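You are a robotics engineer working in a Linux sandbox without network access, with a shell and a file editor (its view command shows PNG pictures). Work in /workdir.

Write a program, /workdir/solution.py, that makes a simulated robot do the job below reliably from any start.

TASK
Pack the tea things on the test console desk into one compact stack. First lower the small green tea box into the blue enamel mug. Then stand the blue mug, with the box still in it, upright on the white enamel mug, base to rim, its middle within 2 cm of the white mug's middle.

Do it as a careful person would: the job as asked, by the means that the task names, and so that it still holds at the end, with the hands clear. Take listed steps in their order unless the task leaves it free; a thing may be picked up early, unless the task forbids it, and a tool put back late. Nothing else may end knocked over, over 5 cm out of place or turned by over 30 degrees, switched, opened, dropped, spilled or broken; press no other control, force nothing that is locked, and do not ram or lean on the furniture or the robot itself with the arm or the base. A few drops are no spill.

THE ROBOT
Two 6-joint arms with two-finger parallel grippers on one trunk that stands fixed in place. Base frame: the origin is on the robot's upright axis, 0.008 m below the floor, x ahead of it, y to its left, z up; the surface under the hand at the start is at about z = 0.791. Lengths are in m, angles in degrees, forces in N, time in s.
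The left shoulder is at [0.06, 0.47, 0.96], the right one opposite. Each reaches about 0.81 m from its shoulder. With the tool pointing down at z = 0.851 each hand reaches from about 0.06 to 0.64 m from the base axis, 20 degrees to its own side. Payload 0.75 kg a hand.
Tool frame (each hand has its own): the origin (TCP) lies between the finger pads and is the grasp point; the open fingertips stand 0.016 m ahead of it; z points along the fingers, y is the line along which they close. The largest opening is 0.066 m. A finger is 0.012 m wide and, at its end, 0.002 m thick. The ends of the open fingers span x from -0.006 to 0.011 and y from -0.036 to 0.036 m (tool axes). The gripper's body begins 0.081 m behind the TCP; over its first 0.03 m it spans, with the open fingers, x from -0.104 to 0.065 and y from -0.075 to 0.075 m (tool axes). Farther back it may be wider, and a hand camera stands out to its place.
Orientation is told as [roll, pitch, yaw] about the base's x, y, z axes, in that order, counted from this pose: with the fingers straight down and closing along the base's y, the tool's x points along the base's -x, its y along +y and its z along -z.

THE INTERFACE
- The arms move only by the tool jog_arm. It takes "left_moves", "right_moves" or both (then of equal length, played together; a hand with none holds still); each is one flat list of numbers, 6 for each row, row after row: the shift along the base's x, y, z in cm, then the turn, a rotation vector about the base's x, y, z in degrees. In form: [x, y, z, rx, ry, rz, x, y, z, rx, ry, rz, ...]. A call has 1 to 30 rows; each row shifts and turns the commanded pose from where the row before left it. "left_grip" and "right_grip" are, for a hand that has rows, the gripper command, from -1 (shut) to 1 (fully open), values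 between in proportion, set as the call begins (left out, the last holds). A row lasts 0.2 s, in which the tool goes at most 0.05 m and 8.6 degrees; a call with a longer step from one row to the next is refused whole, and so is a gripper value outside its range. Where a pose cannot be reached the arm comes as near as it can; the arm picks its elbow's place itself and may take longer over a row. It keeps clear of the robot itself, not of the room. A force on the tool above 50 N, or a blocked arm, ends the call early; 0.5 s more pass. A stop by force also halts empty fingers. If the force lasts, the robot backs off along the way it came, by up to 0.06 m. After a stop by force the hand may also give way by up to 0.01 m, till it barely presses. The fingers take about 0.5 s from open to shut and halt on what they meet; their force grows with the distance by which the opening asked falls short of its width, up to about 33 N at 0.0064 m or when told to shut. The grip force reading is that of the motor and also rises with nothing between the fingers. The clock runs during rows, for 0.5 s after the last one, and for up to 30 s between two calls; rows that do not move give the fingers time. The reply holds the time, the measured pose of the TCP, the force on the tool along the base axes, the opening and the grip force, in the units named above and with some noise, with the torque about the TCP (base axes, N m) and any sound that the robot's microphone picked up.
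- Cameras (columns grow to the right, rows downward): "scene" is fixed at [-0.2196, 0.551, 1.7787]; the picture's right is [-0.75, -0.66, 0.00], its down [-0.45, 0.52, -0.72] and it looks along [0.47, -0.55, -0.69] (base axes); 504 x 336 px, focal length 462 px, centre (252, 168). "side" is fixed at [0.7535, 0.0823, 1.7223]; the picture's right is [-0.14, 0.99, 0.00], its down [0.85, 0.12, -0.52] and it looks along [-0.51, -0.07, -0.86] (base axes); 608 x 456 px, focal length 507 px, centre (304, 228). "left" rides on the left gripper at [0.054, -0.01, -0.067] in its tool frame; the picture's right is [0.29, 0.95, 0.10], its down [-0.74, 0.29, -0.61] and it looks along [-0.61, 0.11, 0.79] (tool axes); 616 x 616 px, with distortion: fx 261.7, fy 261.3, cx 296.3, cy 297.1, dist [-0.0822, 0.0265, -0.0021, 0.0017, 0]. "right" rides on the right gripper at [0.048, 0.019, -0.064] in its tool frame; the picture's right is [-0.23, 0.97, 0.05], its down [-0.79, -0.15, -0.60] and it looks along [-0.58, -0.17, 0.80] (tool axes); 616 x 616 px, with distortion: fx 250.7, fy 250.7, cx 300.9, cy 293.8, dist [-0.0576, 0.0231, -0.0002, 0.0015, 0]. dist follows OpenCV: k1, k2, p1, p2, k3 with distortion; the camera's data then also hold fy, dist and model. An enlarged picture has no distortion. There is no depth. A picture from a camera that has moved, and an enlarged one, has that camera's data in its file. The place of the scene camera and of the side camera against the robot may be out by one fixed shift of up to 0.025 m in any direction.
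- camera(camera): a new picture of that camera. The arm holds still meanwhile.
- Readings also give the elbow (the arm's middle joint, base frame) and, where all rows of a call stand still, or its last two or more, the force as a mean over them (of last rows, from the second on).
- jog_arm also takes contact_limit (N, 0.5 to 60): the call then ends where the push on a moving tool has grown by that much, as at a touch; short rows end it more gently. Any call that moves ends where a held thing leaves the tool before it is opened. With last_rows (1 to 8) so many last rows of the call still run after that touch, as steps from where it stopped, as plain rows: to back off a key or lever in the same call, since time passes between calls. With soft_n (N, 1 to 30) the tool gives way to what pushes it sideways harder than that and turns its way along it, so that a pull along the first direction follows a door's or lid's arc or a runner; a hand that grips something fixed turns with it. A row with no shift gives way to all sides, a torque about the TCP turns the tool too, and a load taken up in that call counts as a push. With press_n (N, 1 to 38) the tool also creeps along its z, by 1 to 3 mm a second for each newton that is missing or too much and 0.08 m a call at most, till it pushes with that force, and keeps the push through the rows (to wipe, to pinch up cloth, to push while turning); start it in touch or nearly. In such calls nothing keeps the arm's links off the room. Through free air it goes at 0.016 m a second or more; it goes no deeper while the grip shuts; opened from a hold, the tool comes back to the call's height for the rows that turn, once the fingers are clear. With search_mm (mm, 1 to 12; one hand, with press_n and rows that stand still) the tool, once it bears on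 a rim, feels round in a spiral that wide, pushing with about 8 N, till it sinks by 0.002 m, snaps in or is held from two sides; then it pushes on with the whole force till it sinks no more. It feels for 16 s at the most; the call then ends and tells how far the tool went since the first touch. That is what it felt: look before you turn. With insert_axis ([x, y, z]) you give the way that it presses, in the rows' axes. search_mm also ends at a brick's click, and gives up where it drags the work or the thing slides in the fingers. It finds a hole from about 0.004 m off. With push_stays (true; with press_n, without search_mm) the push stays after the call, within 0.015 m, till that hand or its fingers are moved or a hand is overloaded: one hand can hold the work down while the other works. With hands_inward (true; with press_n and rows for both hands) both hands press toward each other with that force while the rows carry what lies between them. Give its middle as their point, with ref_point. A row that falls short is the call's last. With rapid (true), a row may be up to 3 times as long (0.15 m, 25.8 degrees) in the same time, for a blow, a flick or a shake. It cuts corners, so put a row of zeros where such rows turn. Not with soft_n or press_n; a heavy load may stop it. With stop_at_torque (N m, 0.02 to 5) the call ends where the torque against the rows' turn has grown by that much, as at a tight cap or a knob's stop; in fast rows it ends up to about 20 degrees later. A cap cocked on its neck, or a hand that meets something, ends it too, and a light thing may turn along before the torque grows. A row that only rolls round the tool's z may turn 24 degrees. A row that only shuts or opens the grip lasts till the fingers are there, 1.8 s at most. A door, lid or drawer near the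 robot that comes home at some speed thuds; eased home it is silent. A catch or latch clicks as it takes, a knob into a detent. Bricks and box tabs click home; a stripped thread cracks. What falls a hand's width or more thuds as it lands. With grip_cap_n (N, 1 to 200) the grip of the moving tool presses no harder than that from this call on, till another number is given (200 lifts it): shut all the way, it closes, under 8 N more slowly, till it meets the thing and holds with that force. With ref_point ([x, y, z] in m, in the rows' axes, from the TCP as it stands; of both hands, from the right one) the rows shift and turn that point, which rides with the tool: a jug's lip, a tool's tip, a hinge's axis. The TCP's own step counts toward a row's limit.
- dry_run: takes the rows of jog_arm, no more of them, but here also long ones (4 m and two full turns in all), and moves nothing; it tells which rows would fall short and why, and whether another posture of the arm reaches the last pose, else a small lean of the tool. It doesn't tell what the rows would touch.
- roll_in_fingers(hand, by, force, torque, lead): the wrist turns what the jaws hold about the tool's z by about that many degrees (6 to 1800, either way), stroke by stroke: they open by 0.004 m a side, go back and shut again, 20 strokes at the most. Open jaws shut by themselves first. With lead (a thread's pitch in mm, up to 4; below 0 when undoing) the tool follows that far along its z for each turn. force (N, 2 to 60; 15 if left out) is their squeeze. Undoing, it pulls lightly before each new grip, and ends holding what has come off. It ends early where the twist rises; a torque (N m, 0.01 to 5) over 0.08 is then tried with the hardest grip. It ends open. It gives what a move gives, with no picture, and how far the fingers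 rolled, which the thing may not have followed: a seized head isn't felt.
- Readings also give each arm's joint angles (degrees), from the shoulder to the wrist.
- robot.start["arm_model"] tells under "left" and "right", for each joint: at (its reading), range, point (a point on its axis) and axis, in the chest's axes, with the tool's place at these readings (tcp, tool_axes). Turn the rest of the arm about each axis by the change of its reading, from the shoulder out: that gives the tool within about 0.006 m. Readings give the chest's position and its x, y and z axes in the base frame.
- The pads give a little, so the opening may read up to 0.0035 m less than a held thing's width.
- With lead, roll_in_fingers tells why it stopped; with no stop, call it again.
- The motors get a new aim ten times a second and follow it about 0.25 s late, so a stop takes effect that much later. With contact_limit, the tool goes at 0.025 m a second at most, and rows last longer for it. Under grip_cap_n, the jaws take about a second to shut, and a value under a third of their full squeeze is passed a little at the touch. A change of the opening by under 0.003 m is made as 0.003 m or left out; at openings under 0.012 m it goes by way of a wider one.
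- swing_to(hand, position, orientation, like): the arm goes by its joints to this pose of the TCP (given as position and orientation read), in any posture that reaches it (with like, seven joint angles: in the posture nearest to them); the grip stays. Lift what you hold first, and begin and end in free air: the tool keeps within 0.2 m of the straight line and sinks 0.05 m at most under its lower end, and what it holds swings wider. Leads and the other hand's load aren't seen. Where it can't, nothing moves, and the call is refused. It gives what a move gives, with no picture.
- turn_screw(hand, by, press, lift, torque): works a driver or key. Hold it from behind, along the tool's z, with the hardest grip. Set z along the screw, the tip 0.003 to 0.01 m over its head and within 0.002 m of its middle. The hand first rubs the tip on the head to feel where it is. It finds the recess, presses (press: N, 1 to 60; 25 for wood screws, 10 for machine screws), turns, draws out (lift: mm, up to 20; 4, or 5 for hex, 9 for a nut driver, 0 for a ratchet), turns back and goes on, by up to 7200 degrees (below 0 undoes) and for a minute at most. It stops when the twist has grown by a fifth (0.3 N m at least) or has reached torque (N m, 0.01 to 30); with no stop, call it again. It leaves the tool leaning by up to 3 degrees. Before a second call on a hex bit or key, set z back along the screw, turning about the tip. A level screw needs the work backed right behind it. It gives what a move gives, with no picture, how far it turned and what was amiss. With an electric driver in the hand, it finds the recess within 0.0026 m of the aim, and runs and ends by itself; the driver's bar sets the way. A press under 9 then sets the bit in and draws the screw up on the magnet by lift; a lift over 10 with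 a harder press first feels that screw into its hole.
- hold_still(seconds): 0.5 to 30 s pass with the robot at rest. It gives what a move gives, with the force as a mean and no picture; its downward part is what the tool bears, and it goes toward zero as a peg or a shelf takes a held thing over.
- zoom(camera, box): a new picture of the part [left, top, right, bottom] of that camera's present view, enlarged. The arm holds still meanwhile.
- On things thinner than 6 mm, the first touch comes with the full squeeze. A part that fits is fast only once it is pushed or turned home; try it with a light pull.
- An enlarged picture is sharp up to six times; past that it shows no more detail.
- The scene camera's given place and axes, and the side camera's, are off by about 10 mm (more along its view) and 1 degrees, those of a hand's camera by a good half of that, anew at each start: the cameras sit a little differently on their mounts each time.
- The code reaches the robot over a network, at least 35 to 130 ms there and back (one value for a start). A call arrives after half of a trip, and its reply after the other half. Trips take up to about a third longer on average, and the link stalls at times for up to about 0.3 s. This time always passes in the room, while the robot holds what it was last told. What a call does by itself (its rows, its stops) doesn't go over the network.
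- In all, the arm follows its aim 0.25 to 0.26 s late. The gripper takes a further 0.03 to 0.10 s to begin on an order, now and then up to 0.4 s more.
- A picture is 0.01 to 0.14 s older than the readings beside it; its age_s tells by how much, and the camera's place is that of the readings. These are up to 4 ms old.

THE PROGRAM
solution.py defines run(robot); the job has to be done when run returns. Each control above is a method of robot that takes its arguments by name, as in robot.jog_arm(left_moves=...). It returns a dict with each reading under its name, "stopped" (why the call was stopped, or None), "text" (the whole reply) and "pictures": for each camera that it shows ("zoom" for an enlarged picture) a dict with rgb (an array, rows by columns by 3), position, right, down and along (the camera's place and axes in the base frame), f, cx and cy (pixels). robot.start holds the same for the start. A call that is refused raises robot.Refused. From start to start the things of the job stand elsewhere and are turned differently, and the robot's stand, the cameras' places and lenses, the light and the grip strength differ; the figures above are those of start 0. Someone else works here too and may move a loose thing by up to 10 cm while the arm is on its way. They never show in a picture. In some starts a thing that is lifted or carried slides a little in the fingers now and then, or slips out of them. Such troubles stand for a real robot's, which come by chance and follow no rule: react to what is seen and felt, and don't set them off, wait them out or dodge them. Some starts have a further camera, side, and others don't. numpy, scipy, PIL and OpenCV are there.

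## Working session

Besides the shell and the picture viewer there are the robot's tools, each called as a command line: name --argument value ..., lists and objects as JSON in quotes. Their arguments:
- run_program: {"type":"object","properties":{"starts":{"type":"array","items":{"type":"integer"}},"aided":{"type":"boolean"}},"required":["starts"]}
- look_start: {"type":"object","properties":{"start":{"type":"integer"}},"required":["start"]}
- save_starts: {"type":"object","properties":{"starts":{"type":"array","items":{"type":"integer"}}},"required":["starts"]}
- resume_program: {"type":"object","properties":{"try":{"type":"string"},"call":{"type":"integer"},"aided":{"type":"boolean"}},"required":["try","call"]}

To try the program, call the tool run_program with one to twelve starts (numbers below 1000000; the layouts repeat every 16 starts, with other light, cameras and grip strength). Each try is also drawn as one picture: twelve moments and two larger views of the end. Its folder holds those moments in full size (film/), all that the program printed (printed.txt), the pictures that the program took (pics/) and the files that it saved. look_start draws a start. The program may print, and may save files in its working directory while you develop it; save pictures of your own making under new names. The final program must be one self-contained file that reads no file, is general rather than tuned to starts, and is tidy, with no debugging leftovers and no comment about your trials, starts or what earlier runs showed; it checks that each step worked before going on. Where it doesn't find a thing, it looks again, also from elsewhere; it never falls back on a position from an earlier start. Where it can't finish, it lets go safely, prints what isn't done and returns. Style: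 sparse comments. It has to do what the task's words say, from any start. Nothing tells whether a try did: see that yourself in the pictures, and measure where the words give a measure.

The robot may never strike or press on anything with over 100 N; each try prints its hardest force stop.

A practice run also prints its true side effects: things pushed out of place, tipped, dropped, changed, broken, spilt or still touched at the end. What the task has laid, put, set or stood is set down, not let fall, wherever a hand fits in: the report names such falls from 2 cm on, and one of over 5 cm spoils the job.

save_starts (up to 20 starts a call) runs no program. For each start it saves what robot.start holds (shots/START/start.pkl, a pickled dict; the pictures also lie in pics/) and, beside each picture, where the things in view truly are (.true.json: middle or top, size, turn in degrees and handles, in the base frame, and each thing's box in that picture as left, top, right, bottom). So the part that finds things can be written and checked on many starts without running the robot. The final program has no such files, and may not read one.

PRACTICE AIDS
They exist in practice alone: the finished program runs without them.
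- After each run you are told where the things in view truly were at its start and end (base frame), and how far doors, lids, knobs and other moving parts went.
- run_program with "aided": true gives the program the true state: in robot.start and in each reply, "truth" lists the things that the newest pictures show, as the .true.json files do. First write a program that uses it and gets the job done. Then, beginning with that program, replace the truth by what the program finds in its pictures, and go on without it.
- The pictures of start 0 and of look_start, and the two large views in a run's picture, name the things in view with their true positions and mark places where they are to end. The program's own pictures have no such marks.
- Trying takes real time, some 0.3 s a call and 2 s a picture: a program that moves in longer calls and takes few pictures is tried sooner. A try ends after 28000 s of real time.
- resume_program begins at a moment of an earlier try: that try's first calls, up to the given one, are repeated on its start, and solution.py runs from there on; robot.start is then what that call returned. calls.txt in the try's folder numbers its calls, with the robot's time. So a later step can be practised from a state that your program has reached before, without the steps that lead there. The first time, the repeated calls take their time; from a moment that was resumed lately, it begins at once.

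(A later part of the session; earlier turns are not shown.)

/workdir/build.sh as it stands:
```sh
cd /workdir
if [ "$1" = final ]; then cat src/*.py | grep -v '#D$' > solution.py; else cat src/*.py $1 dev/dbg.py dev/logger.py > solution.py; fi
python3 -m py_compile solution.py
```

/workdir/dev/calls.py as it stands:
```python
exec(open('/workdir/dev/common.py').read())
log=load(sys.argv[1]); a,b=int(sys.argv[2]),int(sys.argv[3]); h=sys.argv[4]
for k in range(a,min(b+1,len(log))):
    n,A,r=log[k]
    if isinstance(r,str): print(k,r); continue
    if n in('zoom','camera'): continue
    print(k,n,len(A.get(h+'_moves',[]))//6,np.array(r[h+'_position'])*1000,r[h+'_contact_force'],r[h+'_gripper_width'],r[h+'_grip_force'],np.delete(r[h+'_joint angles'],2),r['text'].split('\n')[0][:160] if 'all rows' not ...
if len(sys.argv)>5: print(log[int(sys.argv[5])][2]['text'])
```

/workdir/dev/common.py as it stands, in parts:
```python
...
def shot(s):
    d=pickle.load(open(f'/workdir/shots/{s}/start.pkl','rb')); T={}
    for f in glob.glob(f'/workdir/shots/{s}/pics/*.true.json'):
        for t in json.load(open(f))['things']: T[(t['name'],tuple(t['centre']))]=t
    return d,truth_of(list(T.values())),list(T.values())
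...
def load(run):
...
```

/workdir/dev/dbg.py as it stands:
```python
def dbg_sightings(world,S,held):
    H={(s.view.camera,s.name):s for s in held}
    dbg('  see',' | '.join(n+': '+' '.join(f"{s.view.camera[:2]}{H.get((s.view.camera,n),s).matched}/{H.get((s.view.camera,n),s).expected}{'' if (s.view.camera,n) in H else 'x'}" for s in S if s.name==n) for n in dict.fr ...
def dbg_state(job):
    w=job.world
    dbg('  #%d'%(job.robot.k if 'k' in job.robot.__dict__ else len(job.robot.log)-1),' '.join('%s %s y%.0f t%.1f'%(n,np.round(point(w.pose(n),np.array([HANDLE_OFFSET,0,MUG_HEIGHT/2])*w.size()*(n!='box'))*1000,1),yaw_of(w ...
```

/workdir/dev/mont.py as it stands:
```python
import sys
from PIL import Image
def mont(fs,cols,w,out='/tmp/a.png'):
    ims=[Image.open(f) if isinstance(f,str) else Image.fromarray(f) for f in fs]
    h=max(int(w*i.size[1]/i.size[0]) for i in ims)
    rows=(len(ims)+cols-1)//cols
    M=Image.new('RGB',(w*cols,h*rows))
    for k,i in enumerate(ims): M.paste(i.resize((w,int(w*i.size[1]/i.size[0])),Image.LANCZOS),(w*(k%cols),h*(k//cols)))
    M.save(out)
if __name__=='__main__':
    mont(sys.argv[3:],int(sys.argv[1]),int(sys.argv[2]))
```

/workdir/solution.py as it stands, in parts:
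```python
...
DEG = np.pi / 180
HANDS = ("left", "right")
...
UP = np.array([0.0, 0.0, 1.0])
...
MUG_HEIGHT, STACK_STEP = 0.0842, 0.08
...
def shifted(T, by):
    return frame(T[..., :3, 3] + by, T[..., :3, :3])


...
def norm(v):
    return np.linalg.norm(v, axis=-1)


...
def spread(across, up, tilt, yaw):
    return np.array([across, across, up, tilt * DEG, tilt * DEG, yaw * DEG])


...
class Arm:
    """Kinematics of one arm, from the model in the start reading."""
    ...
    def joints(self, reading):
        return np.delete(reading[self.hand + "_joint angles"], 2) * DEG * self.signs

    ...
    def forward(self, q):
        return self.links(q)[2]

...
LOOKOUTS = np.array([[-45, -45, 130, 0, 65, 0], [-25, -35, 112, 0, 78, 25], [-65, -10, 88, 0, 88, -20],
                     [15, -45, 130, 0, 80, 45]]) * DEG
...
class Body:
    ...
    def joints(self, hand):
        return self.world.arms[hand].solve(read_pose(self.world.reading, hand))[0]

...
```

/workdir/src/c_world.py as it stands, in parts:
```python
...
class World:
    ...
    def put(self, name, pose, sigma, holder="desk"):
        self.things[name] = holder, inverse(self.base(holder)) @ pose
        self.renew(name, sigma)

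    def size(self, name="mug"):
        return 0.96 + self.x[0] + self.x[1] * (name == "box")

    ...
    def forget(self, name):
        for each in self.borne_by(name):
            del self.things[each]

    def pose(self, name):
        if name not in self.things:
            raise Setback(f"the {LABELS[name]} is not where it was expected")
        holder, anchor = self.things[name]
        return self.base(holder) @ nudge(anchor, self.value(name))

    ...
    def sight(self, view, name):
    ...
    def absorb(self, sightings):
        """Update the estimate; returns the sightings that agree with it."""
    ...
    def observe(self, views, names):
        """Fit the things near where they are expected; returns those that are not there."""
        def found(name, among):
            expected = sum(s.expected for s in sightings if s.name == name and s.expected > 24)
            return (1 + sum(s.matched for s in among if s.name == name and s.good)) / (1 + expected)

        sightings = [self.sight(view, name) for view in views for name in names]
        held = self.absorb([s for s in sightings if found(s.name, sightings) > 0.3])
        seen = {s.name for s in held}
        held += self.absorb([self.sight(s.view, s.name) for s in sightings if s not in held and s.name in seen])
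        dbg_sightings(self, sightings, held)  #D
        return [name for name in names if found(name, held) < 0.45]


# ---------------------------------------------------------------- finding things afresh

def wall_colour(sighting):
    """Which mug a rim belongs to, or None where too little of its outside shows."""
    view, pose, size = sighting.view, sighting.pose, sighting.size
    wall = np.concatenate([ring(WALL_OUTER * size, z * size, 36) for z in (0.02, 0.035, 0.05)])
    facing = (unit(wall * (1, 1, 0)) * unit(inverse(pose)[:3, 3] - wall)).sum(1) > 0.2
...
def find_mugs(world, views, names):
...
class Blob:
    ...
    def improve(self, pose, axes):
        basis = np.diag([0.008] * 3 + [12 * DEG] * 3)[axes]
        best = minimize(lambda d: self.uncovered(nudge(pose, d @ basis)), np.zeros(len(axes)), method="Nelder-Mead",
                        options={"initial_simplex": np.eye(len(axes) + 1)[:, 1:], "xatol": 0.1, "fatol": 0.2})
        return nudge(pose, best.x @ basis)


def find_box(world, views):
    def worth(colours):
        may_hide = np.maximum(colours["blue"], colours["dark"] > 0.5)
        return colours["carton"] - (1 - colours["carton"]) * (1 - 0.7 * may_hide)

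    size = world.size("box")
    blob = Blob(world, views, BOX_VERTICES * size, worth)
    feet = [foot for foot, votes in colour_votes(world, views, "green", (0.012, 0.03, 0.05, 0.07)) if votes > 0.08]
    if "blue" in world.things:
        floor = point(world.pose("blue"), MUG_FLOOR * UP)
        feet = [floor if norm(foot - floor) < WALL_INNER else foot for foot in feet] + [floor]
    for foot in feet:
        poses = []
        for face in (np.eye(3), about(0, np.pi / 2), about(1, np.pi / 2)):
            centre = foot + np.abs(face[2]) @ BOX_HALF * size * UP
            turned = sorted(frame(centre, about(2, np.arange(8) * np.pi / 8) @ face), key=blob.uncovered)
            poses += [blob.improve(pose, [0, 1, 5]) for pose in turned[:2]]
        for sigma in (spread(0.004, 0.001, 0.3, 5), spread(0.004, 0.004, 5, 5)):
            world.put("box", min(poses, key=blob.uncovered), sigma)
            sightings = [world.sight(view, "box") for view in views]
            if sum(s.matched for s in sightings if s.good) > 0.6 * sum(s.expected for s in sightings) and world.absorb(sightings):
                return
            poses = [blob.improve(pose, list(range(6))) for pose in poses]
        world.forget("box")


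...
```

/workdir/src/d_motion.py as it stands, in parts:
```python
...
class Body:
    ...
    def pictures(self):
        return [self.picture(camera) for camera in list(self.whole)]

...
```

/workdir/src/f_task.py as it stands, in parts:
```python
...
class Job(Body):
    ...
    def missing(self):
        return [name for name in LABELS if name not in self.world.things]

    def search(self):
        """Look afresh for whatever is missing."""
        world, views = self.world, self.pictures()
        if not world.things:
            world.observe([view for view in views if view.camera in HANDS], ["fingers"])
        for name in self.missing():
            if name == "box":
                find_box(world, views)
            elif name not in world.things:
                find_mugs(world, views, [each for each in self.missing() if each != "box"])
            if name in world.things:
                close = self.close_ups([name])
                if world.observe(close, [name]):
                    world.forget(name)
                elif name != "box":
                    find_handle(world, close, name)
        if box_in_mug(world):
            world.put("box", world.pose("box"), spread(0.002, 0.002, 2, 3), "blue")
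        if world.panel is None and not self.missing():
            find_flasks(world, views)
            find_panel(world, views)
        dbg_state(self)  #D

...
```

```bash
cd /workdir && python3 - <<'E'
p='src/f_task.py'; s=open(p).read()
old=s[s.index('        world, views = self.world, self.pictures()'):s.index('            if name in world.things:\n                close')]
new='''        world, views, names = self.world, self.pictures(), self.missing()
        if not world.things:
            world.observe([view for view in views if view.camera in HANDS], ["fingers"])
        if "blue" in names and "white" not in names:
            world.put("blue", shifted(world.pose("white"), STACK_STEP * world.size() * UP), spread(0.005, 0.002, 5, 1))
            world.confirm(views, "blue")
        find_mugs(world, views, [name for name in self.missing() if name != "box"])
        for name in names:
            if name == "box":
                find_box(world, views)
'''
s=s.replace(old,new); open(p,'w').write(s)
p='src/c_world.py'; s=open(p).read()
s=s.replace('''            sightings = [world.sight(view, "box") for view in views]
            if sum(s.matched for s in sightings if s.good) > 0.6 * sum(s.expected for s in sightings) and world.absorb(sightings):
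                return
            poses = [blob.improve(pose, list(range(6))) for pose in poses]
        world.forget("box")
''','''            if world.confirm(views, "box"):
                return
            poses = [blob.improve(pose, list(range(6))) for pose in poses]
''')
s=s.replace('''        return [name for name in names if found(name, held) < 0.45]
''','''        return [name for name in names if found(name, held) < 0.45]

    def confirm(self, views, name):
        """Keep a guessed thing only if the pictures bear it out."""
        sightings = [self.sight(view, name) for view in views]
        if sum(s.matched for s in sightings if s.good) < 0.6 * sum(s.expected for s in sightings) or not self.absorb(sightings):
            self.forget(name)
        return name in self.things
''')
open(p,'w').write(s)
E
./build.sh; python3 -m pyflakes solution.py 2>&1 | head; cat > /tmp/t.py <<'E'
exec(open('/workdir/dev/common.py').read())
d=shot(0)[0]; a=Arm('left',d)
for q in STANDBYS[:4]: T=a.forward(q); print(q/DEG,T[:3,3],T[:3,2],norm((T[:3,3]-a.shoulder)[:2]))
for q in LOOKOUTS: T=a.forward(q); print(q/DEG,T[:3,3],T[:3,2],norm((T[:3,3]-a.shoulder)[:2]))
print(a.limits/DEG)
for s in range(16):
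    d=shot(s)[0]; print(s,'side' in d['pictures'],[ (Arm(h,d).joints(d)/DEG).round() for h in HANDS])
print([s for s in range(40) if 'side' not in shot(s)[0]['pictures']])
E
python3 /tmp/t.py
```

```text
python3.13: No module named pyflakes
[-72. -45. 130.   0.  40.   0.] [0.15 0.19 1.13] [ 0.25 -0.78 -0.57] 0.292404263800811
[-72. -45. 130.   0.  52.   0.] [0.14 0.22 1.09] [ 0.21 -0.65 -0.73] 0.26501208395235926
[-72. -45. 130.   0.  65.   0.] [0.13 0.25 1.07] [ 0.15 -0.48 -0.87] 0.2286635757874415
[-72. -45. 130.   0.  78.   0.] [0.12 0.29 1.05] [ 0.09 -0.28 -0.96] 0.18719628573294925
[-45. -45. 130.   0.  65.   0.] [0.22 0.31 1.07] [ 0.35 -0.35 -0.87] 0.22866357578744148
[-25. -35. 112.   0.  78.  25.] [0.29 0.36 1.13] [ 0.38 -0.18 -0.91] 0.2533912562507597
[-65. -10.  88.   0.  88. -20.] [0.21 0.15 1.13] [ 0.1  -0.22 -0.97] 0.3482778542461398
[ 15. -45. 130.   0.  80.  45.] [0.23 0.52 1.05] [ 0.25  0.07 -0.97] 0.18049518621896837
[[-175.  175.]
 [-104.   70.]
 [   2.  178.]
 [-175.  175.]
 [-105.  126.]
 [-175.  175.]]
0 True [array([-41.,   8.,  80.,  -0.,  93., -41.]), array([-33.,   2.,  90.,  -0.,  90., -33.])]
1 True [array([-50.,   5.,  76.,  -0., 100., -50.]), array([ 62.,  26.,  50.,   0., 105.,  62.])]
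2 True [array([-44.,  20.,  81.,   0.,  80., -44.]), array([53., 22., 67.,  0., 92., 53.])]
3 True [array([-51.,  13.,  82.,   0.,  86., -51.]), array([51., 12., 80.,  0., 88., 51.])]
4 True [array([-49.,  -2.,  82.,  -0., 101., -49.]), array([ 62.,  26.,  53.,   0., 102.,  62.])]
5 True [array([-60.,  15.,  69.,  -0.,  97., -60.]), array([ 0., -4., 99., -0., 85.,  0.])]
6 True [array([-50.,   7.,  78.,  -0.,  96., -50.]), array([61., 22., 59.,  0., 99., 61.])]
7 True [array([-49.,   1.,  76.,  -0., 104., -49.]), array([ 61.,  24.,  54.,   0., 103.,  61.])]
8 True [array([-38.,  -2.,  96.,  -0.,  86., -38.]), array([56., 36., 47.,  0., 98., 56.])]
9 True [array([-51.,  11.,  78.,  -0.,  91., -51.]), array([50.,  8., 78.,  0., 95., 50.])]
10 True [array([-41.,  10.,  88.,  -0.,  83., -41.]), array([60., 15., 68.,  0., 98., 60.])]
11 True [array([42.,  2., 88.,  0., 92., 42.]), array([50.,  7., 80.,  0., 94., 50.])]
12 True [array([-51.,  13.,  78.,  -0.,  89., -51.]), array([30., 12., 84.,  0., 84., 30.])]
13 True [array([-52.,  17.,  76.,  -0.,  87., -52.]), array([50.,  9., 82.,  0., 89., 50.])]
14 True [array([48.,  2., 87.,  0., 93., 48.]), array([60., 15., 68., -0., 98., 60.])]
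15 True [array([-21.,  -2.,  93.,  -0.,  90., -21.]), array([ 57.,  40.,  40.,   0., 100.,  56.])]
[]
```

run_program --starts '[8,0,1,4,9,11]' --aided true

```text
start 8: the program ran to its end; ended at 757 s after 355 calls; force stops 0; side effects: mug is still touched; picture: runs/008_start8/film.png
truly, at the start (base frame, m): small tea box middle [0.544, 0.218, 0.758], turned 130.0 degrees; enamel mug middle [0.284, 0.11, 0.756], turned -32.0 degrees; enamel mug middle [0.301, -0.248, 0.756], turned -20.0 degrees; lid middle [0.45, 0.266, 0.881], turned -43.0 degrees; glass tea flask middle [0.45, 0.266, 0.804], turned -43.0 degrees; keyboard middle [0.453, -0.228, 0.729], turned -88.0 degrees; test console line selector middle [0.61, -0.331, 0.835], turned to 60.0 degrees (shut 0.0, open 120.0)
truly, at the end (base frame, m): small tea box middle [0.231, 0.525, 1.013], turned -112.0 degrees; enamel mug middle [0.24, 0.537, 1.009], turned 85.0 degrees; enamel mug middle [0.301, -0.248, 0.756], turned -20.0 degrees; tied red test lead middle [0.296, -0.552, 0.725], turned -57.0 degrees; tied black test lead middle [0.296, -0.648, 0.725], turned -52.0 degrees; lid middle [0.45, 0.266, 0.881], turned -43.0 degrees; glass tea flask middle [0.45, 0.266, 0.804], turned -43.0 degrees; computer mouse middle [0.475, -0.657, 0.736], turned -91.0 degrees; test console print button middle [0.614, -0.487, 0.825], slid to -0.0 (shut 0.0, open 0.004); test console clear button middle [0.616, -0.545, 0.825], slid to -0.0 (shut 0.0, open 0.004); test console log button middle [0.612, -0.428, 0.825], slid to -0.0 (shut 0.0, open 0.004)
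truly, parts that move: test console line selector turns from 0 (shut) to 120 (open) degrees: 60 at the start, 60 to 60 on the way, 60 at the end; test console log button slides from 0 (shut) to 4 (open) mm: -0 at the start, -0 to -0 on the way, -0 at the end; test console print button slides from 0 (shut) to 4 (open) mm: -0 at the start, -0 to -0 on the way, -0 at the end; test console clear button slides from 0 (shut) to 4 (open) mm: -0 at the start, -0 to -0 on the way, -0 at the end
Starting over: the blue mug and the tea box can't be seen
Starting over: the blue mug and the tea box can't be seen
Starting over: the blue mug and the tea box can't be seen
Starting over: the blue mug and the tea box can't be seen
Starting over: the blue mug and the tea box can't be seen
Starting over: the blue mug and the tea box can't be seen
Starting over: the blue mug and the tea box can't be seen
Starting over: the blue mug and the tea box can't be seen
Starting over: the blue mug and the tea box can't be seen
Starting over: the blue mug and the tea box can't be seen
Starting over: the blue mug and the tea box can't be seen
Not done: the tea box is in the blue mug
Not done: the blue mug stands on the white mug

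start 0: the program ran to its end; ended at 158 s after 156 calls; force stops 0; side effects: none; picture: runs/008_start0/film.png
truly, at the start (base frame, m): small tea box middle [0.571, 0.063, 0.836], turned -115.0 degrees; enamel mug middle [0.288, 0.108, 0.834], turned -41.0 degrees; enamel mug middle [0.394, -0.104, 0.834], turned -123.0 degrees; lid middle [0.529, 0.295, 0.97], turned -69.0 degrees; tied black test lead middle [0.409, -0.621, 0.8], turned -20.0 degrees; glass tea flask middle [0.529, 0.295, 0.886], turned -69.0 degrees; computer mouse middle [0.534, -0.598, 0.81], turned -28.0 degrees; tied red test lead middle [0.409, -0.471, 0.8], turned 63.0 degrees; clipboard middle [0.453, -0.869, 0.801], turned -6.0 degrees; tachometer power button middle [0.626, -0.779, 0.837], slid to -0.0 (shut 0.0, open 0.004); tachometer middle [0.624, -0.746, 0.808], turned 4.0 degrees
truly, at the end (base frame, m): small tea box middle [0.402, -0.091, 0.92], turned 12.0 degrees; enamel mug middle [0.394, -0.102, 0.913], turned -128.0 degrees; enamel mug middle [0.394, -0.104, 0.834], turned -123.0 degrees; lid middle [0.529, 0.295, 0.97], turned -69.0 degrees; tied red test lead middle [0.409, -0.471, 0.8], turned 63.0 degrees; glass tea flask middle [0.529, 0.295, 0.886], turned -69.0 degrees; keyboard middle [0.566, -0.251, 0.806], turned -86.0 degrees
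truly, parts that move: tachometer power button slides from 0 (shut) to 4 (open) mm: -0 at the start, -0 to -0 on the way, -0 at the end; test console line selector turns from 0 (shut) to 120 (open) degrees: 60 at the start, 60 to 60 on the way, 60 at the end; test console log button slides from 0 (shut) to 4 (open) mm: -0 at the start, -0 to -0 on the way, -0 at the end
Done: the tea box is in the blue mug
Done: the blue mug stands on the white mug

start 1: the program ran to its end; ended at 168 s after 158 calls; force stops 0; side effects: none; picture: runs/008_start1/film.png
truly, at the start (base frame, m): small tea box middle [0.56, 0.062, 0.85], turned -93.0 degrees; enamel mug middle [0.406, 0.116, 0.848], turned -49.0 degrees; enamel mug middle [0.344, -0.174, 0.848], turned -79.0 degrees; lid middle [0.591, 0.323, 0.989], turned -116.0 degrees; glass tea flask middle [0.591, 0.323, 0.903], turned -116.0 degrees; keyboard middle [0.537, -0.233, 0.818], turned -94.0 degrees
truly, at the end (base frame, m): 
truly, parts that move: test console line selector turns from 0 (shut) to 120 (open) degrees: 60 at the start, 60 to 60 on the way, 60 at the end; test console log button slides from 0 (shut) to 4 (open) mm: -0 at the start, -0 to -0 on the way, -0 at the end
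Done: the tea box is in the blue mug
Done: the blue mug stands on the white mug

start 4: the program ran to its end; ended at 156 s after 156 calls; force stops 0; side effects: none; picture: runs/008_start4/film.png
truly, at the start (base frame, m): small tea box middle [0.525, 0.205, 0.837], turned -68.0 degrees; enamel mug middle [0.383, 0.12, 0.835], turned -42.0 degrees; enamel mug middle [0.343, -0.143, 0.835], turned 44.0 degrees; lid middle [0.466, 0.323, 0.975], turned -128.0 degrees; glass tea flask middle [0.466, 0.323, 0.889], turned -128.0 degrees; keyboard middle [0.522, -0.235, 0.806], turned -84.0 degrees
truly, at the end (base frame, m): small tea box middle [0.331, -0.15, 0.924], turned 178.0 degrees; enamel mug middle [0.341, -0.141, 0.917], turned 52.0 degrees; enamel mug middle [0.343, -0.143, 0.835], turned 44.0 degrees; lid middle [0.466, 0.323, 0.975], turned -128.0 degrees; glass tea flask middle [0.466, 0.323, 0.889], turned -128.0 degrees; keyboard middle [0.522, -0.235, 0.806], turned -84.0 degrees
truly, parts that move: test console line selector turns from 0 (shut) to 120 (open) degrees: 60 at the start, 60 to 60 on the way, 60 at the end
Done: the tea box is in the blue mug
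Done: the blue mug stands on the white mug

start 9: the program ran to its end; ended at 154 s after 156 calls; force stops 0; side effects: none; picture: runs/008_start9/film.png
truly, at the start (base frame, m): small tea box middle [0.566, -0.065, 0.818], turned 141.0 degrees; enamel mug middle [0.423, 0.028, 0.816], turned -60.0 degrees; enamel mug middle [0.361, -0.155, 0.816], turned 101.0 degrees; lid middle [0.561, 0.155, 0.963], turned -151.0 degrees; glass tea flask middle [0.561, 0.155, 0.874], turned -151.0 degrees; keyboard middle [0.516, -0.375, 0.788], turned -94.0 degrees
truly, at the end (base frame, m): small tea box middle [0.361, -0.173, 0.902], turned -48.0 degrees; enamel mug middle [0.354, -0.158, 0.896], turned 131.0 degrees; enamel mug middle [0.361, -0.155, 0.816], turned 101.0 degrees; lid middle [0.561, 0.155, 0.963], turned -151.0 degrees; keyboard middle [0.516, -0.375, 0.788], turned -94.0 degrees; glass tea flask middle [0.561, 0.155, 0.874], turned -151.0 degrees
truly, parts that move: test console line selector turns from 0 (shut) to 120 (open) degrees: 60 at the start, 60 to 60 on the way, 60 at the end
Done: the tea box is in the blue mug
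Done: the blue mug stands on the white mug

start 11: the program ran to its end; ended at 269 s after 264 calls; force stops 0; side effects: none; picture: runs/008_start11/film.png
truly, at the start (base frame, m): small tea box middle [0.485, 0.084, 0.844], turned -75.0 degrees; enamel mug middle [0.348, 0.055, 0.841], turned -53.0 degrees; enamel mug middle [0.276, -0.332, 0.841], turned -67.0 degrees; keyboard middle [0.537, -0.336, 0.811], turned -90.0 degrees; test console line selector middle [0.642, -0.404, 0.929], turned to 60.0 degrees (shut 0.0, open 120.0); lid middle [0.534, 0.212, 0.999], turned -49.0 degrees
truly, at the end (base frame, m): small tea box middle [0.275, -0.318, 0.93], turned -98.0 degrees; enamel mug middle [0.274, -0.333, 0.923], turned -75.0 degrees; enamel mug middle [0.276, -0.332, 0.841], turned -67.0 degrees; lid middle [0.534, 0.212, 0.999], turned -49.0 degrees; tied red test lead middle [0.374, -0.575, 0.808], turned -107.0 degrees; keyboard middle [0.537, -0.336, 0.811], turned -90.0 degrees; glass tea flask middle [0.534, 0.212, 0.905], turned -49.0 degrees
truly, parts that move: test console line selector turns from 0 (shut) to 120 (open) degrees: 60 at the start, 60 to 60 on the way, 60 at the end; test console computer door turns from 0 (shut) to 100 (open) degrees: 0 at the start, 0 to 0 on the way, 0 at the end
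Starting over: stopped in row 5 (left hand): the held thing left the tool; the commanded pose is now the measured one
Putting the blue mug back for a new hold.
Done: the tea box is in the blue mug
Done: the blue mug stands on the white mug
```

```bash
cd /workdir && head -62 runs/008_start8/dbg.txt | cut -c1-170
```

```text
  see fingers: ri109/119 le104/116
  see blue: sc104/112 ri117/137 le106/130 si120/130
handle blue 0.66 -0.47
  see white: sc85/90 ri90/90 le90/90 si86/90
handle white 1.13 -0.14
  see box: sc51/53 ri102/106 le69/108 si103/106
flask [[454.5 262.3 713.7]] [1.47, 0.41, 0.03]
panel 1.4 0.593 -2097
  #24 blue [288.3 109.1 752.9] y-30 t0.0 box [547.5 217.6 756.2] y130 t0.0 white [ 304.2 -250.7  752.9] y-21 t0.0 s0.930
relay 25.093946286287753 25.556347981830754
plan box 25.1 left blue 0 7.2
route left [179. 175. 191. 200. 203. 196. 181. 158. 127.  90.  48.  31.  19.  11.]
  see box: sc46/50 ri103/106 le106/106 si67/67
  #35 blue [287.6 109.2 753.9] y-30 t0.0 box [546.1 217.9 757.2] y130 t0.1 white [ 303.9 -249.9  753.9] y-21 t0.0 s0.929
pick err [-2.7 -0.1 53.2  0.8  0.8 -0.3]
  see box: sc45/49 ri96/99 le103/106 si47/47
  #44 blue [287.5 109.4 754. ] y-30 t0.0 box [545.9 218.1 757.3] y130 t0.1 white [ 303.8 -249.7  754.1] y-21 t0.0 s0.929
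pick err [-0.4  0.2 28.9 -0.1  0.5 -0.1]
  see box: sc30/30 ri82/90 le96/104 si31/31
  #52 blue [287.4 109.5 754.2] y-30 t0.0 box [545.8 218.1 757.5] y130 t0.1 white [ 303.8 -249.6  754.2] y-21 t0.0 s0.929
pick err [ 0.   0.4 -0.3 -0.  -0.2 -0.3]
width 0.0555 0.0541 7.5
  see box: sc34/36 ri76/85 le89/98 si38/38
  #58 blue [287.4 109.6 754.1] y-30 t0.0 box [545.  219.2 795.4] y130 t0.2 white [ 303.8 -249.4  754.2] y-21 t0.0 s0.928
held [-0.6 -0.5 -0.2  0.3 -0.1 -9.8] [-0.5 -0.4 -0.1] 0.0555
route left [  4.  10.  26.  52.  86. 119. 124. 127. 122. 106.  82.  49.  37.]
  see box: sc43/43 ri79/87 le92/99 si59/68 | blue: sc79/88 ri73/87 le41/42 si102/112
  #63 blue [286.7 109.8 753.8] y-30 t0.1 box [275.4 115.7 871.1] y135 t0.8 white [ 303.2 -249.8  753.9] y-21 t0.0 s0.929
place err [  1.7  -1.5 109.1  -0.5  -0.6   0.1] 0.0553
  see box: sc46/47 ri80/87 le86/97 si59/67 | blue: sc77/84 ri62/76 le42/42 si104/111
  #69 blue [286.5 109.9 754. ] y-30 t0.1 box [273.3 116.6 850.5] y135 t0.2 white [ 303.  -249.9  754.1] y-21 t0.0 s0.929
place err [-0.3 -0.7 88.3  0.2  0.1 -0.2] 0.0553
  see box: sc43/43 ri64/69 le88/100 si52/56
  #78 blue [286.5 109.9 754.2] y-30 t0.1 box [273.3 116.7 817. ] y135 t0.0 white [ 302.9 -249.8  754.3] y-21 t0.0 s0.928
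final err [-0.4 -0.6 54.5 -0.   0.  -0.3] 0.0037
  see box: sc0/13x ri22/24x le58/99x si13/19x
  see box: sc0/13x ri23/25x le58/99x si15/24x
LOST ['box']
  #83 blue [286.5 109.9 754.2] y-30 t0.1 box [275.4 118.4 764.3] y135 t0.4 white [ 302.9 -249.8  754.3] y-21 t0.0 s0.928
final err [ 1.8  1.1  1.9 -0.3 -0.2  0.1] 0.0037
route left [ 23.  37.  43.  53.  80. 107. 125. 138. 149. 159. 168. 177. 181. 182.]
  see blue: sc0/111x ri0/127x le0/122x si0/130x | box: sc0/73x ri0/47x le0/68x si0/61x
  see blue: sc0/111x ri0/127x le0/122x si0/127x | box: sc0/73x ri0/47x le0/75x si17/43x
LOST ['blue', 'box']
  #92 white [ 302.9 -249.8  754.3] y-21 t0.0 s0.928
  #97 white [ 302.9 -249.8  754.3] y-21 t0.0 s0.928
  #103 white [ 302.9 -249.8  754.3] y-21 t0.0 s0.928
  #109 white [ 302.9 -249.8  754.3] y-21 t0.0 s0.928
  #115 white [ 302.9 -249.8  754.3] y-21 t0.0 s0.928
SETBACK the blue mug and the tea box can't be seen
  #121 white [ 302.9 -249.8  754.3] y-21 t0.0 s0.928
  #127 white [ 302.9 -249.8  754.3] y-21 t0.0 s0.928
  #133 white [ 302.9 -249.8  754.3] y-21 t0.0 s0.928
  #139 white [ 302.9 -249.8  754.3] y-21 t0.0 s0.928
SETBACK the blue mug and the tea box can't be seen
  #145 white [ 302.9 -249.8  754.3] y-21 t0.0 s0.928
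  #151 white [ 302.9 -249.8  754.3] y-21 t0.0 s0.928
  #157 white [ 302.9 -249.8  754.3] y-21 t0.0 s0.928
  #163 white [ 302.9 -249.8  754.3] y-21 t0.0 s0.928
SETBACK the blue mug and the tea box can't be seen
  #169 white [ 302.9 -249.8  754.3] y-21 t0.0 s0.928
  #175 white [ 302.9 -249.8  754.3] y-21 t0.0 s0.928
```

View /workdir/runs/008_start8/film.png

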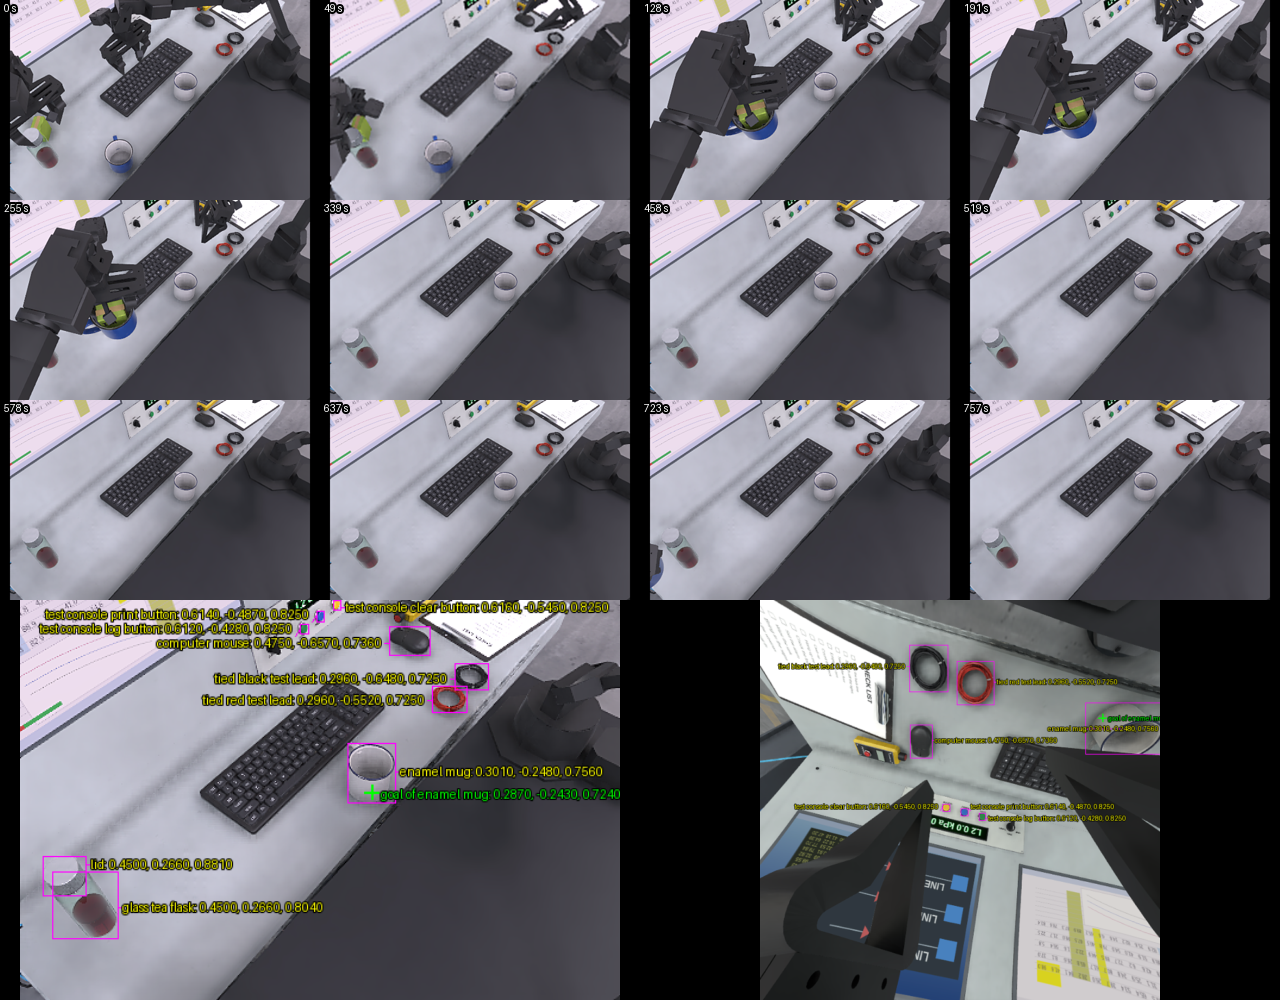

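```bash
cd /workdir && python3 dev/calls.py 008_start8 74 88 left | cut -c1-170; ls runs/008_start8/pics | grep -E '^0(8[0-3])_.*png'; python3 dev/mont.py 2 520 runs/008_start8/pics/08[0-3]_*.png
```

```text
74 jog_arm 3 [269.2 117.  847.3] [1.0, -1.0, 5.1] 0.0553 7.5 [ 59.5  21.1 103.7  -0.6  55.1 -88.2] time: 73.2
79 jog_arm 11 [271.  118.8 794.9] [-0.4, 0.9, 10.7] 0.0551 7.9 [ 59.2  27.  106.2  -0.7  46.3 -88.1] time: 77.2
84 jog_arm 7 [271.  118.8 794.9] [0.1, -0.2, 12.9] 0.0551 0.0 [ 59.2  27.  106.2  -0.7  46.2 -88.1] time: 85.1
85 jog_arm 5 [271.4 119.8 843.4] [0.5, 0.3, -11.4] 0.0551 0.0 [ 59.1  21.1 104.7  -0.6  53.6 -88.3] time: 86.8
86 jog_arm 0 [271.4 119.7 843.5] [-1.4, 0.8, -12.0] 0.0553 0.0 [ 59.1  21.1 104.7  -0.6  53.7 -88.3] time: 88.8
87 jog_arm 28 [ 219.1  308.9 1063.5] [-0.8, 1.4, 2.4] 0.0553 0.1 [ 46.2 -45.4 130.8  -1.   64.9  -1.9] time: 95.0
88 jog_arm 7 [ 219.1  308.9 1063.4] [-0.6, 1.9, 3.3] 0.0553 0.1 [ 46.2 -45.4 130.8  -1.   64.9  -1.9] time: 97.1Traceback (most recent call last):
  File "/workdir/dev/mont.py", line 11, in <module>
    mont(sys.argv[3:],int(sys.argv[1]),int(sys.argv[2]))
    ~~~~^^^^^^^^^^^^^^^^^^^^^^^^^^^^^^^^^^^^^^^^^^^^^^^^
  File "/workdir/dev/mont.py", line 4, in mont
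    ims=[Image.open(f) if isinstance(f,str) else Image.fromarray(f) for f in fs]
         ~~~~~~~~~~^^^
    fp = builtins.open(filename, "rb")
FileNotFoundError: [Errno 2] No such file or directory: 'runs/008_start8/pics/08[0-3]_*.png'
```

View /tmp/a.png

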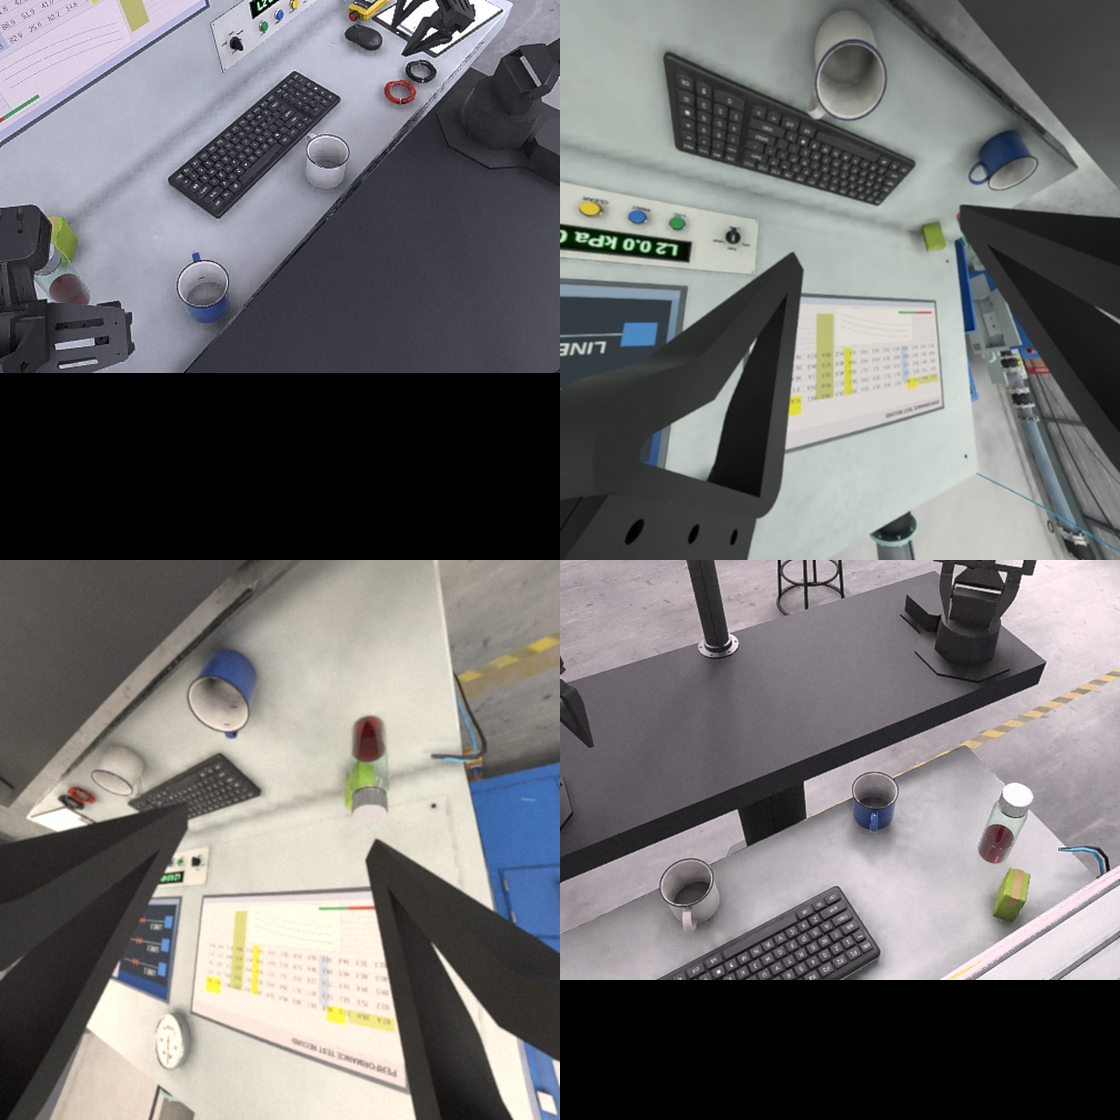

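```bash
cd /workdir && cat > dev/pics.py <<'E'
# pics.py run from to [cols]
exec(open('/workdir/dev/common.py').read())
if os.path.exists('/tmp/a.png'): os.remove('/tmp/a.png')
log=load(sys.argv[1]); a,b=int(sys.argv[2]),int(sys.argv[3]); cols=int(sys.argv[4]) if len(sys.argv)>4 else 2
mont([p['file'] for n,A,r in log[a:b+1] if not isinstance(r,str) for p in r['pictures'].values()],cols,1100//cols if cols<3 else 1400//cols)
E
python3 dev/pics.py 008_start8 80 83; python3 dev/calls.py 008_start0 74 88 left | cut -c1-150; grep -n 'final err\|plan\|width' runs/008_start0/dbg.txt
```

```text
74 jog_arm 10 [273.1 112.5 878.3] [2.7, -1.3, 6.6] 0.0573 7.2 [  48.3   30.5   86.7   23.4   83.1 -134.8] time: 71.2
79 jog_arm 7 [273.1 112.7 877.9] [1.6, -0.5, 5.7] 0.0659 0.1 [  48.3   30.5   86.7   23.3   83.1 -135. ] time: 73.8
80 jog_arm 5 [287.5 113.  928.3] [-1.2, 0.7, -9.7] 0.0659 0.1 [  47.    28.3   80.1   22.8   91.5 -132.2] time: 75.4
81 jog_arm 0 [287.5 113.  928.3] [-1.3, 1.8, -10.2] 0.0659 0.1 [  47.    28.3   80.1   22.8   91.5 -132.2] time: 78.1
82 jog_arm 28 [ 224.6  311.6 1077.9] [7.4, -3.8, 7.4] 0.0659 0.0 [ 46.7 -47.3 130.3  -3.6  63.4   0.1] time: 84.3
83 jog_arm 7 [ 224.6  311.7 1077.9] [7.0, -3.5, 7.5] 0.0659 0.0 [ 46.7 -47.3 130.3  -3.6  63.4   0.1] time: 86.3
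88 jog_arm 0 [ 224.6  311.7 1077.9] [7.7, -4.4, 8.2] 0.0659 0.1 [ 46.7 -47.3 130.3  -3.6  63.4   0.1] time: 90.2
11:plan box 10.4 left blue 35 6.5
22:width 0.0573 0.0585 7.6
35:final err [-0.7  0.1 48.4 -0.2  1.   0.5] 0.0029
38:final err [-0.3 -2.2 -0.   0.3 -0.6 -0.3] 0.0029
42:plan blue 2.3 right white 27 1.5
53:width 0.0035 0.0038 33.5
66:final err [ 1.   0.7 11.   0.2 -0.1  0.3] 0
69:final err [ 2.   3.   0.8  0.8 -0.5  0.4] 0
```

View /tmp/a.png

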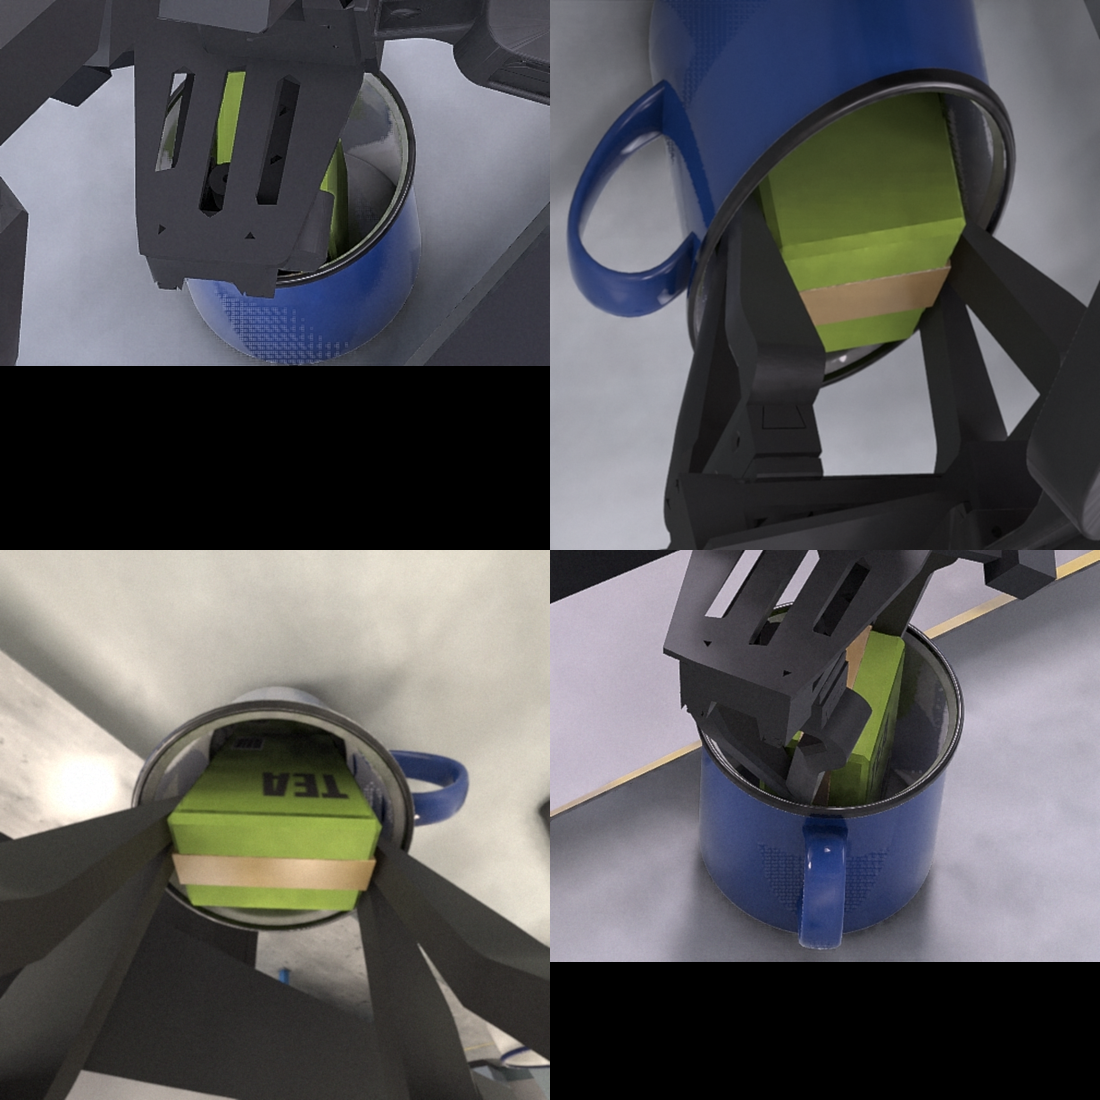

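```bash
cd /workdir && grep -v '^  see\|^route\|pick err' runs/008_start11/dbg.txt | cut -c1-150 | sed -n '18,70p'
```

```text
width 0.0369 0.0382 8.5
  #97 blue [349.3  53.5 836.5] y-51 t0.0 box [481.8  87.2 879.9] y106 t0.2 white [ 277.2 -334.5  836.5] y-66 t0.0 s1.028
held [-0.2 -0.4 -0.2  0.1 -0.   0.2] [ 0.2 -0.4 -0.2] 0.0369
  #102 blue [348.8  53.6 836.4] y-51 t0.1 box [340.7  64.7 955.1] y99 t0.3 white [ 277.  -334.5  836.4] y-66 t0.0 s1.028
place err [  2.3  -1.7 109.5  -0.1   0.3   0.2] 0.0369
  #109 blue [348.7  53.7 836.4] y-51 t0.1 box [338.4  66.6 933.5] y99 t0.7 white [ 276.8 -334.4  836.4] y-66 t0.0 s1.028
place err [ 0.1  0.2 87.9 -0.7  0.1 -0.6] 0.0369
  #117 blue [348.8  53.7 836.4] y-51 t0.1 box [338.8  66.2 899.1] y99 t0.6 white [ 276.9 -334.3  836.4] y-66 t0.0 s1.028
final err [ 0.4 -0.3 53.5 -0.1 -0.5 -0.1] 0
  #122 blue [348.8  53.8 836.5] y-51 t0.1 box [338.2  66.9 846.1] y99 t0.5 white [ 276.9 -334.4  836.5] y-66 t0.0 s1.028
final err [-0.1  0.3  0.3  0.1  0.6 -0.1] 0
  #130 blue [348.8  53.9 836.2] y-51 t0.2 box [339.4  66.3 845.7] y99 t0.4 white [ 276.9 -334.4  836.2] y-66 t0.0 s1.028
plan blue 1.9 right white 18 1.3
  #137 blue [348.7  53.8 835.6] y-51 t0.2 box [339.3  66.3 845.4] y100 t0.2 white [ 276.8 -334.7  835.7] y-66 t0.0 s1.029
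  #146 blue [348.7  53.6 835.8] y-51 t0.2 box [339.3  66.1 845.6] y100 t0.2 white [ 276.7 -334.7  835.9] y-66 t0.0 s1.029
  #154 blue [348.6  53.8 835.8] y-50 t0.2 box [339.2  66.3 845.6] y100 t0.2 white [ 276.8 -334.6  835.9] y-66 t0.0 s1.028
width 0.0042 0.0034 33.0
  #166 blue [338.6  47.6 846.8] y-52 t11.2 box [331.4  60.  858.5] y99 t11.3 white [ 275.6 -334.   836.3] y-66 t0.0 s1.026
held [ 4.7 16.1 19.2 -9.7 -1.4  4. ] [ 0.   0.3 13.3] 0.0053
  #172 blue [347.6  55.2 880.8] y-50 t2.6 box [338.1  67.1 891.3] y101 t2.5 white [ 275.6 -334.2  836.7] y-66 t0.0 s1.026
place err [-1.7  4.1 47.1  2.9  0.4  0.4] 0.0049
  #181 blue [349.   55.7 861. ] y-50 t0.7 box [339.4  68.  870.9] y100 t0.5 white [ 275.6 -334.2  836.8] y-66 t0.0 s1.026
place err [ 0.1  3.1 26.6  0.9 -0.1  0.1] 0.0049
  #187 blue [349.5  53.3 846.7] y-49 t0.3 box [339.8  65.6 856.5] y101 t0.3 white [ 275.6 -334.2  836.7] y-66 t0.0 s1.026
final err [ 0.2  0.  12.3  0.2  0.2  1. ] 0
  #192 blue [349.8  54.7 836.5] y-50 t0.4 box [340.1  67.  846.2] y101 t0.3 white [ 275.6 -334.3  836.7] y-66 t0.0 s1.026
final err [ 0.7  1.6  2.   0.3 -0.   0.5] 0
  #200 blue [351.4  54.8 836.3] y-51 t1.0 box [344.8  67.7 845.9] y99 t0.4 white [ 274.5 -334.9  836.6] y-66 t0.0 s1.026
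plan blue 1.6 right white 18 1.1
  #207 blue [350.7  54.5 836.3] y-50 t0.7 box [346.4  67.9 846. ] y99 t0.4 white [ 274.6 -334.8  836.7] y-66 t0.0 s1.026
  #216 blue [350.1  54.1 836.1] y-51 t0.6 box [346.   67.6 845.9] y99 t0.4 white [ 274.8 -334.8  836.7] y-66 t0.0 s1.026
  #225 blue [349.9  54.2 836.3] y-50 t0.5 box [345.9  67.7 846.1] y99 t0.3 white [ 274.8 -334.9  836.8] y-66 t0.0 s1.026
width 0.0042 0.0034 33.4
  #232 blue [347.4  47.2 878. ] y-55 t1.2 box [344.8  60.9 887.9] y95 t1.4 white [ 274.7 -334.9  836.8] y-66 t0.0 s1.026
held [ 2.4  3.8  1.  -0.5 -0.   5.2] [ 1.7 -0.1  0.2] 0.0038
  #237 blue [ 274.7 -335.9  964.2] y-64 t0.6 box [ 274.1 -321.9  974.1] y85 t0.8 white [ 274.4 -334.5  836.9] y-66 t0.0 s1.025
place err [ 0.1 -1.2 45.4  0.6 -0.2  1.6] 0.0034
  #243 blue [ 273.5 -334.4  946.1] y-68 t0.2 box [ 274.  -320.2  955.9] y81 t0.1 white [ 274.4 -334.4  836.8] y-66 t0.1 s1.025
place err [-0.   0.2 27.2 -0.1 -0.1 -2.5] 0.0034
  #250 blue [ 274.8 -334.2  931.1] y-65 t0.3 box [ 274.3 -320.   940.8] y85 t0.1 white [ 274.3 -334.4  836.9] y-66 t0.1 s1.025
final err [ 0.2 -0.1 12.1 -0.2 -0.1  1.2] 0
  #255 blue [ 274.8 -333.7  919.1] y-66 t0.3 box [ 274.7 -319.6  929. ] y84 t0.4 white [ 274.2 -334.5  837.2] y-66 t0.1 s1.025
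final err [ 0.9  0.9 -0.2  0.2 -0.3 -0.3] 0
  #264 blue [ 274.3 -334.2  918.6] y-68 t0.6 box [ 273.9 -319.3  928.3] y82 t0.9 white [ 273.9 -334.7  837.3] y-66 t0.1 s1.025
real 424 cpu 24
```

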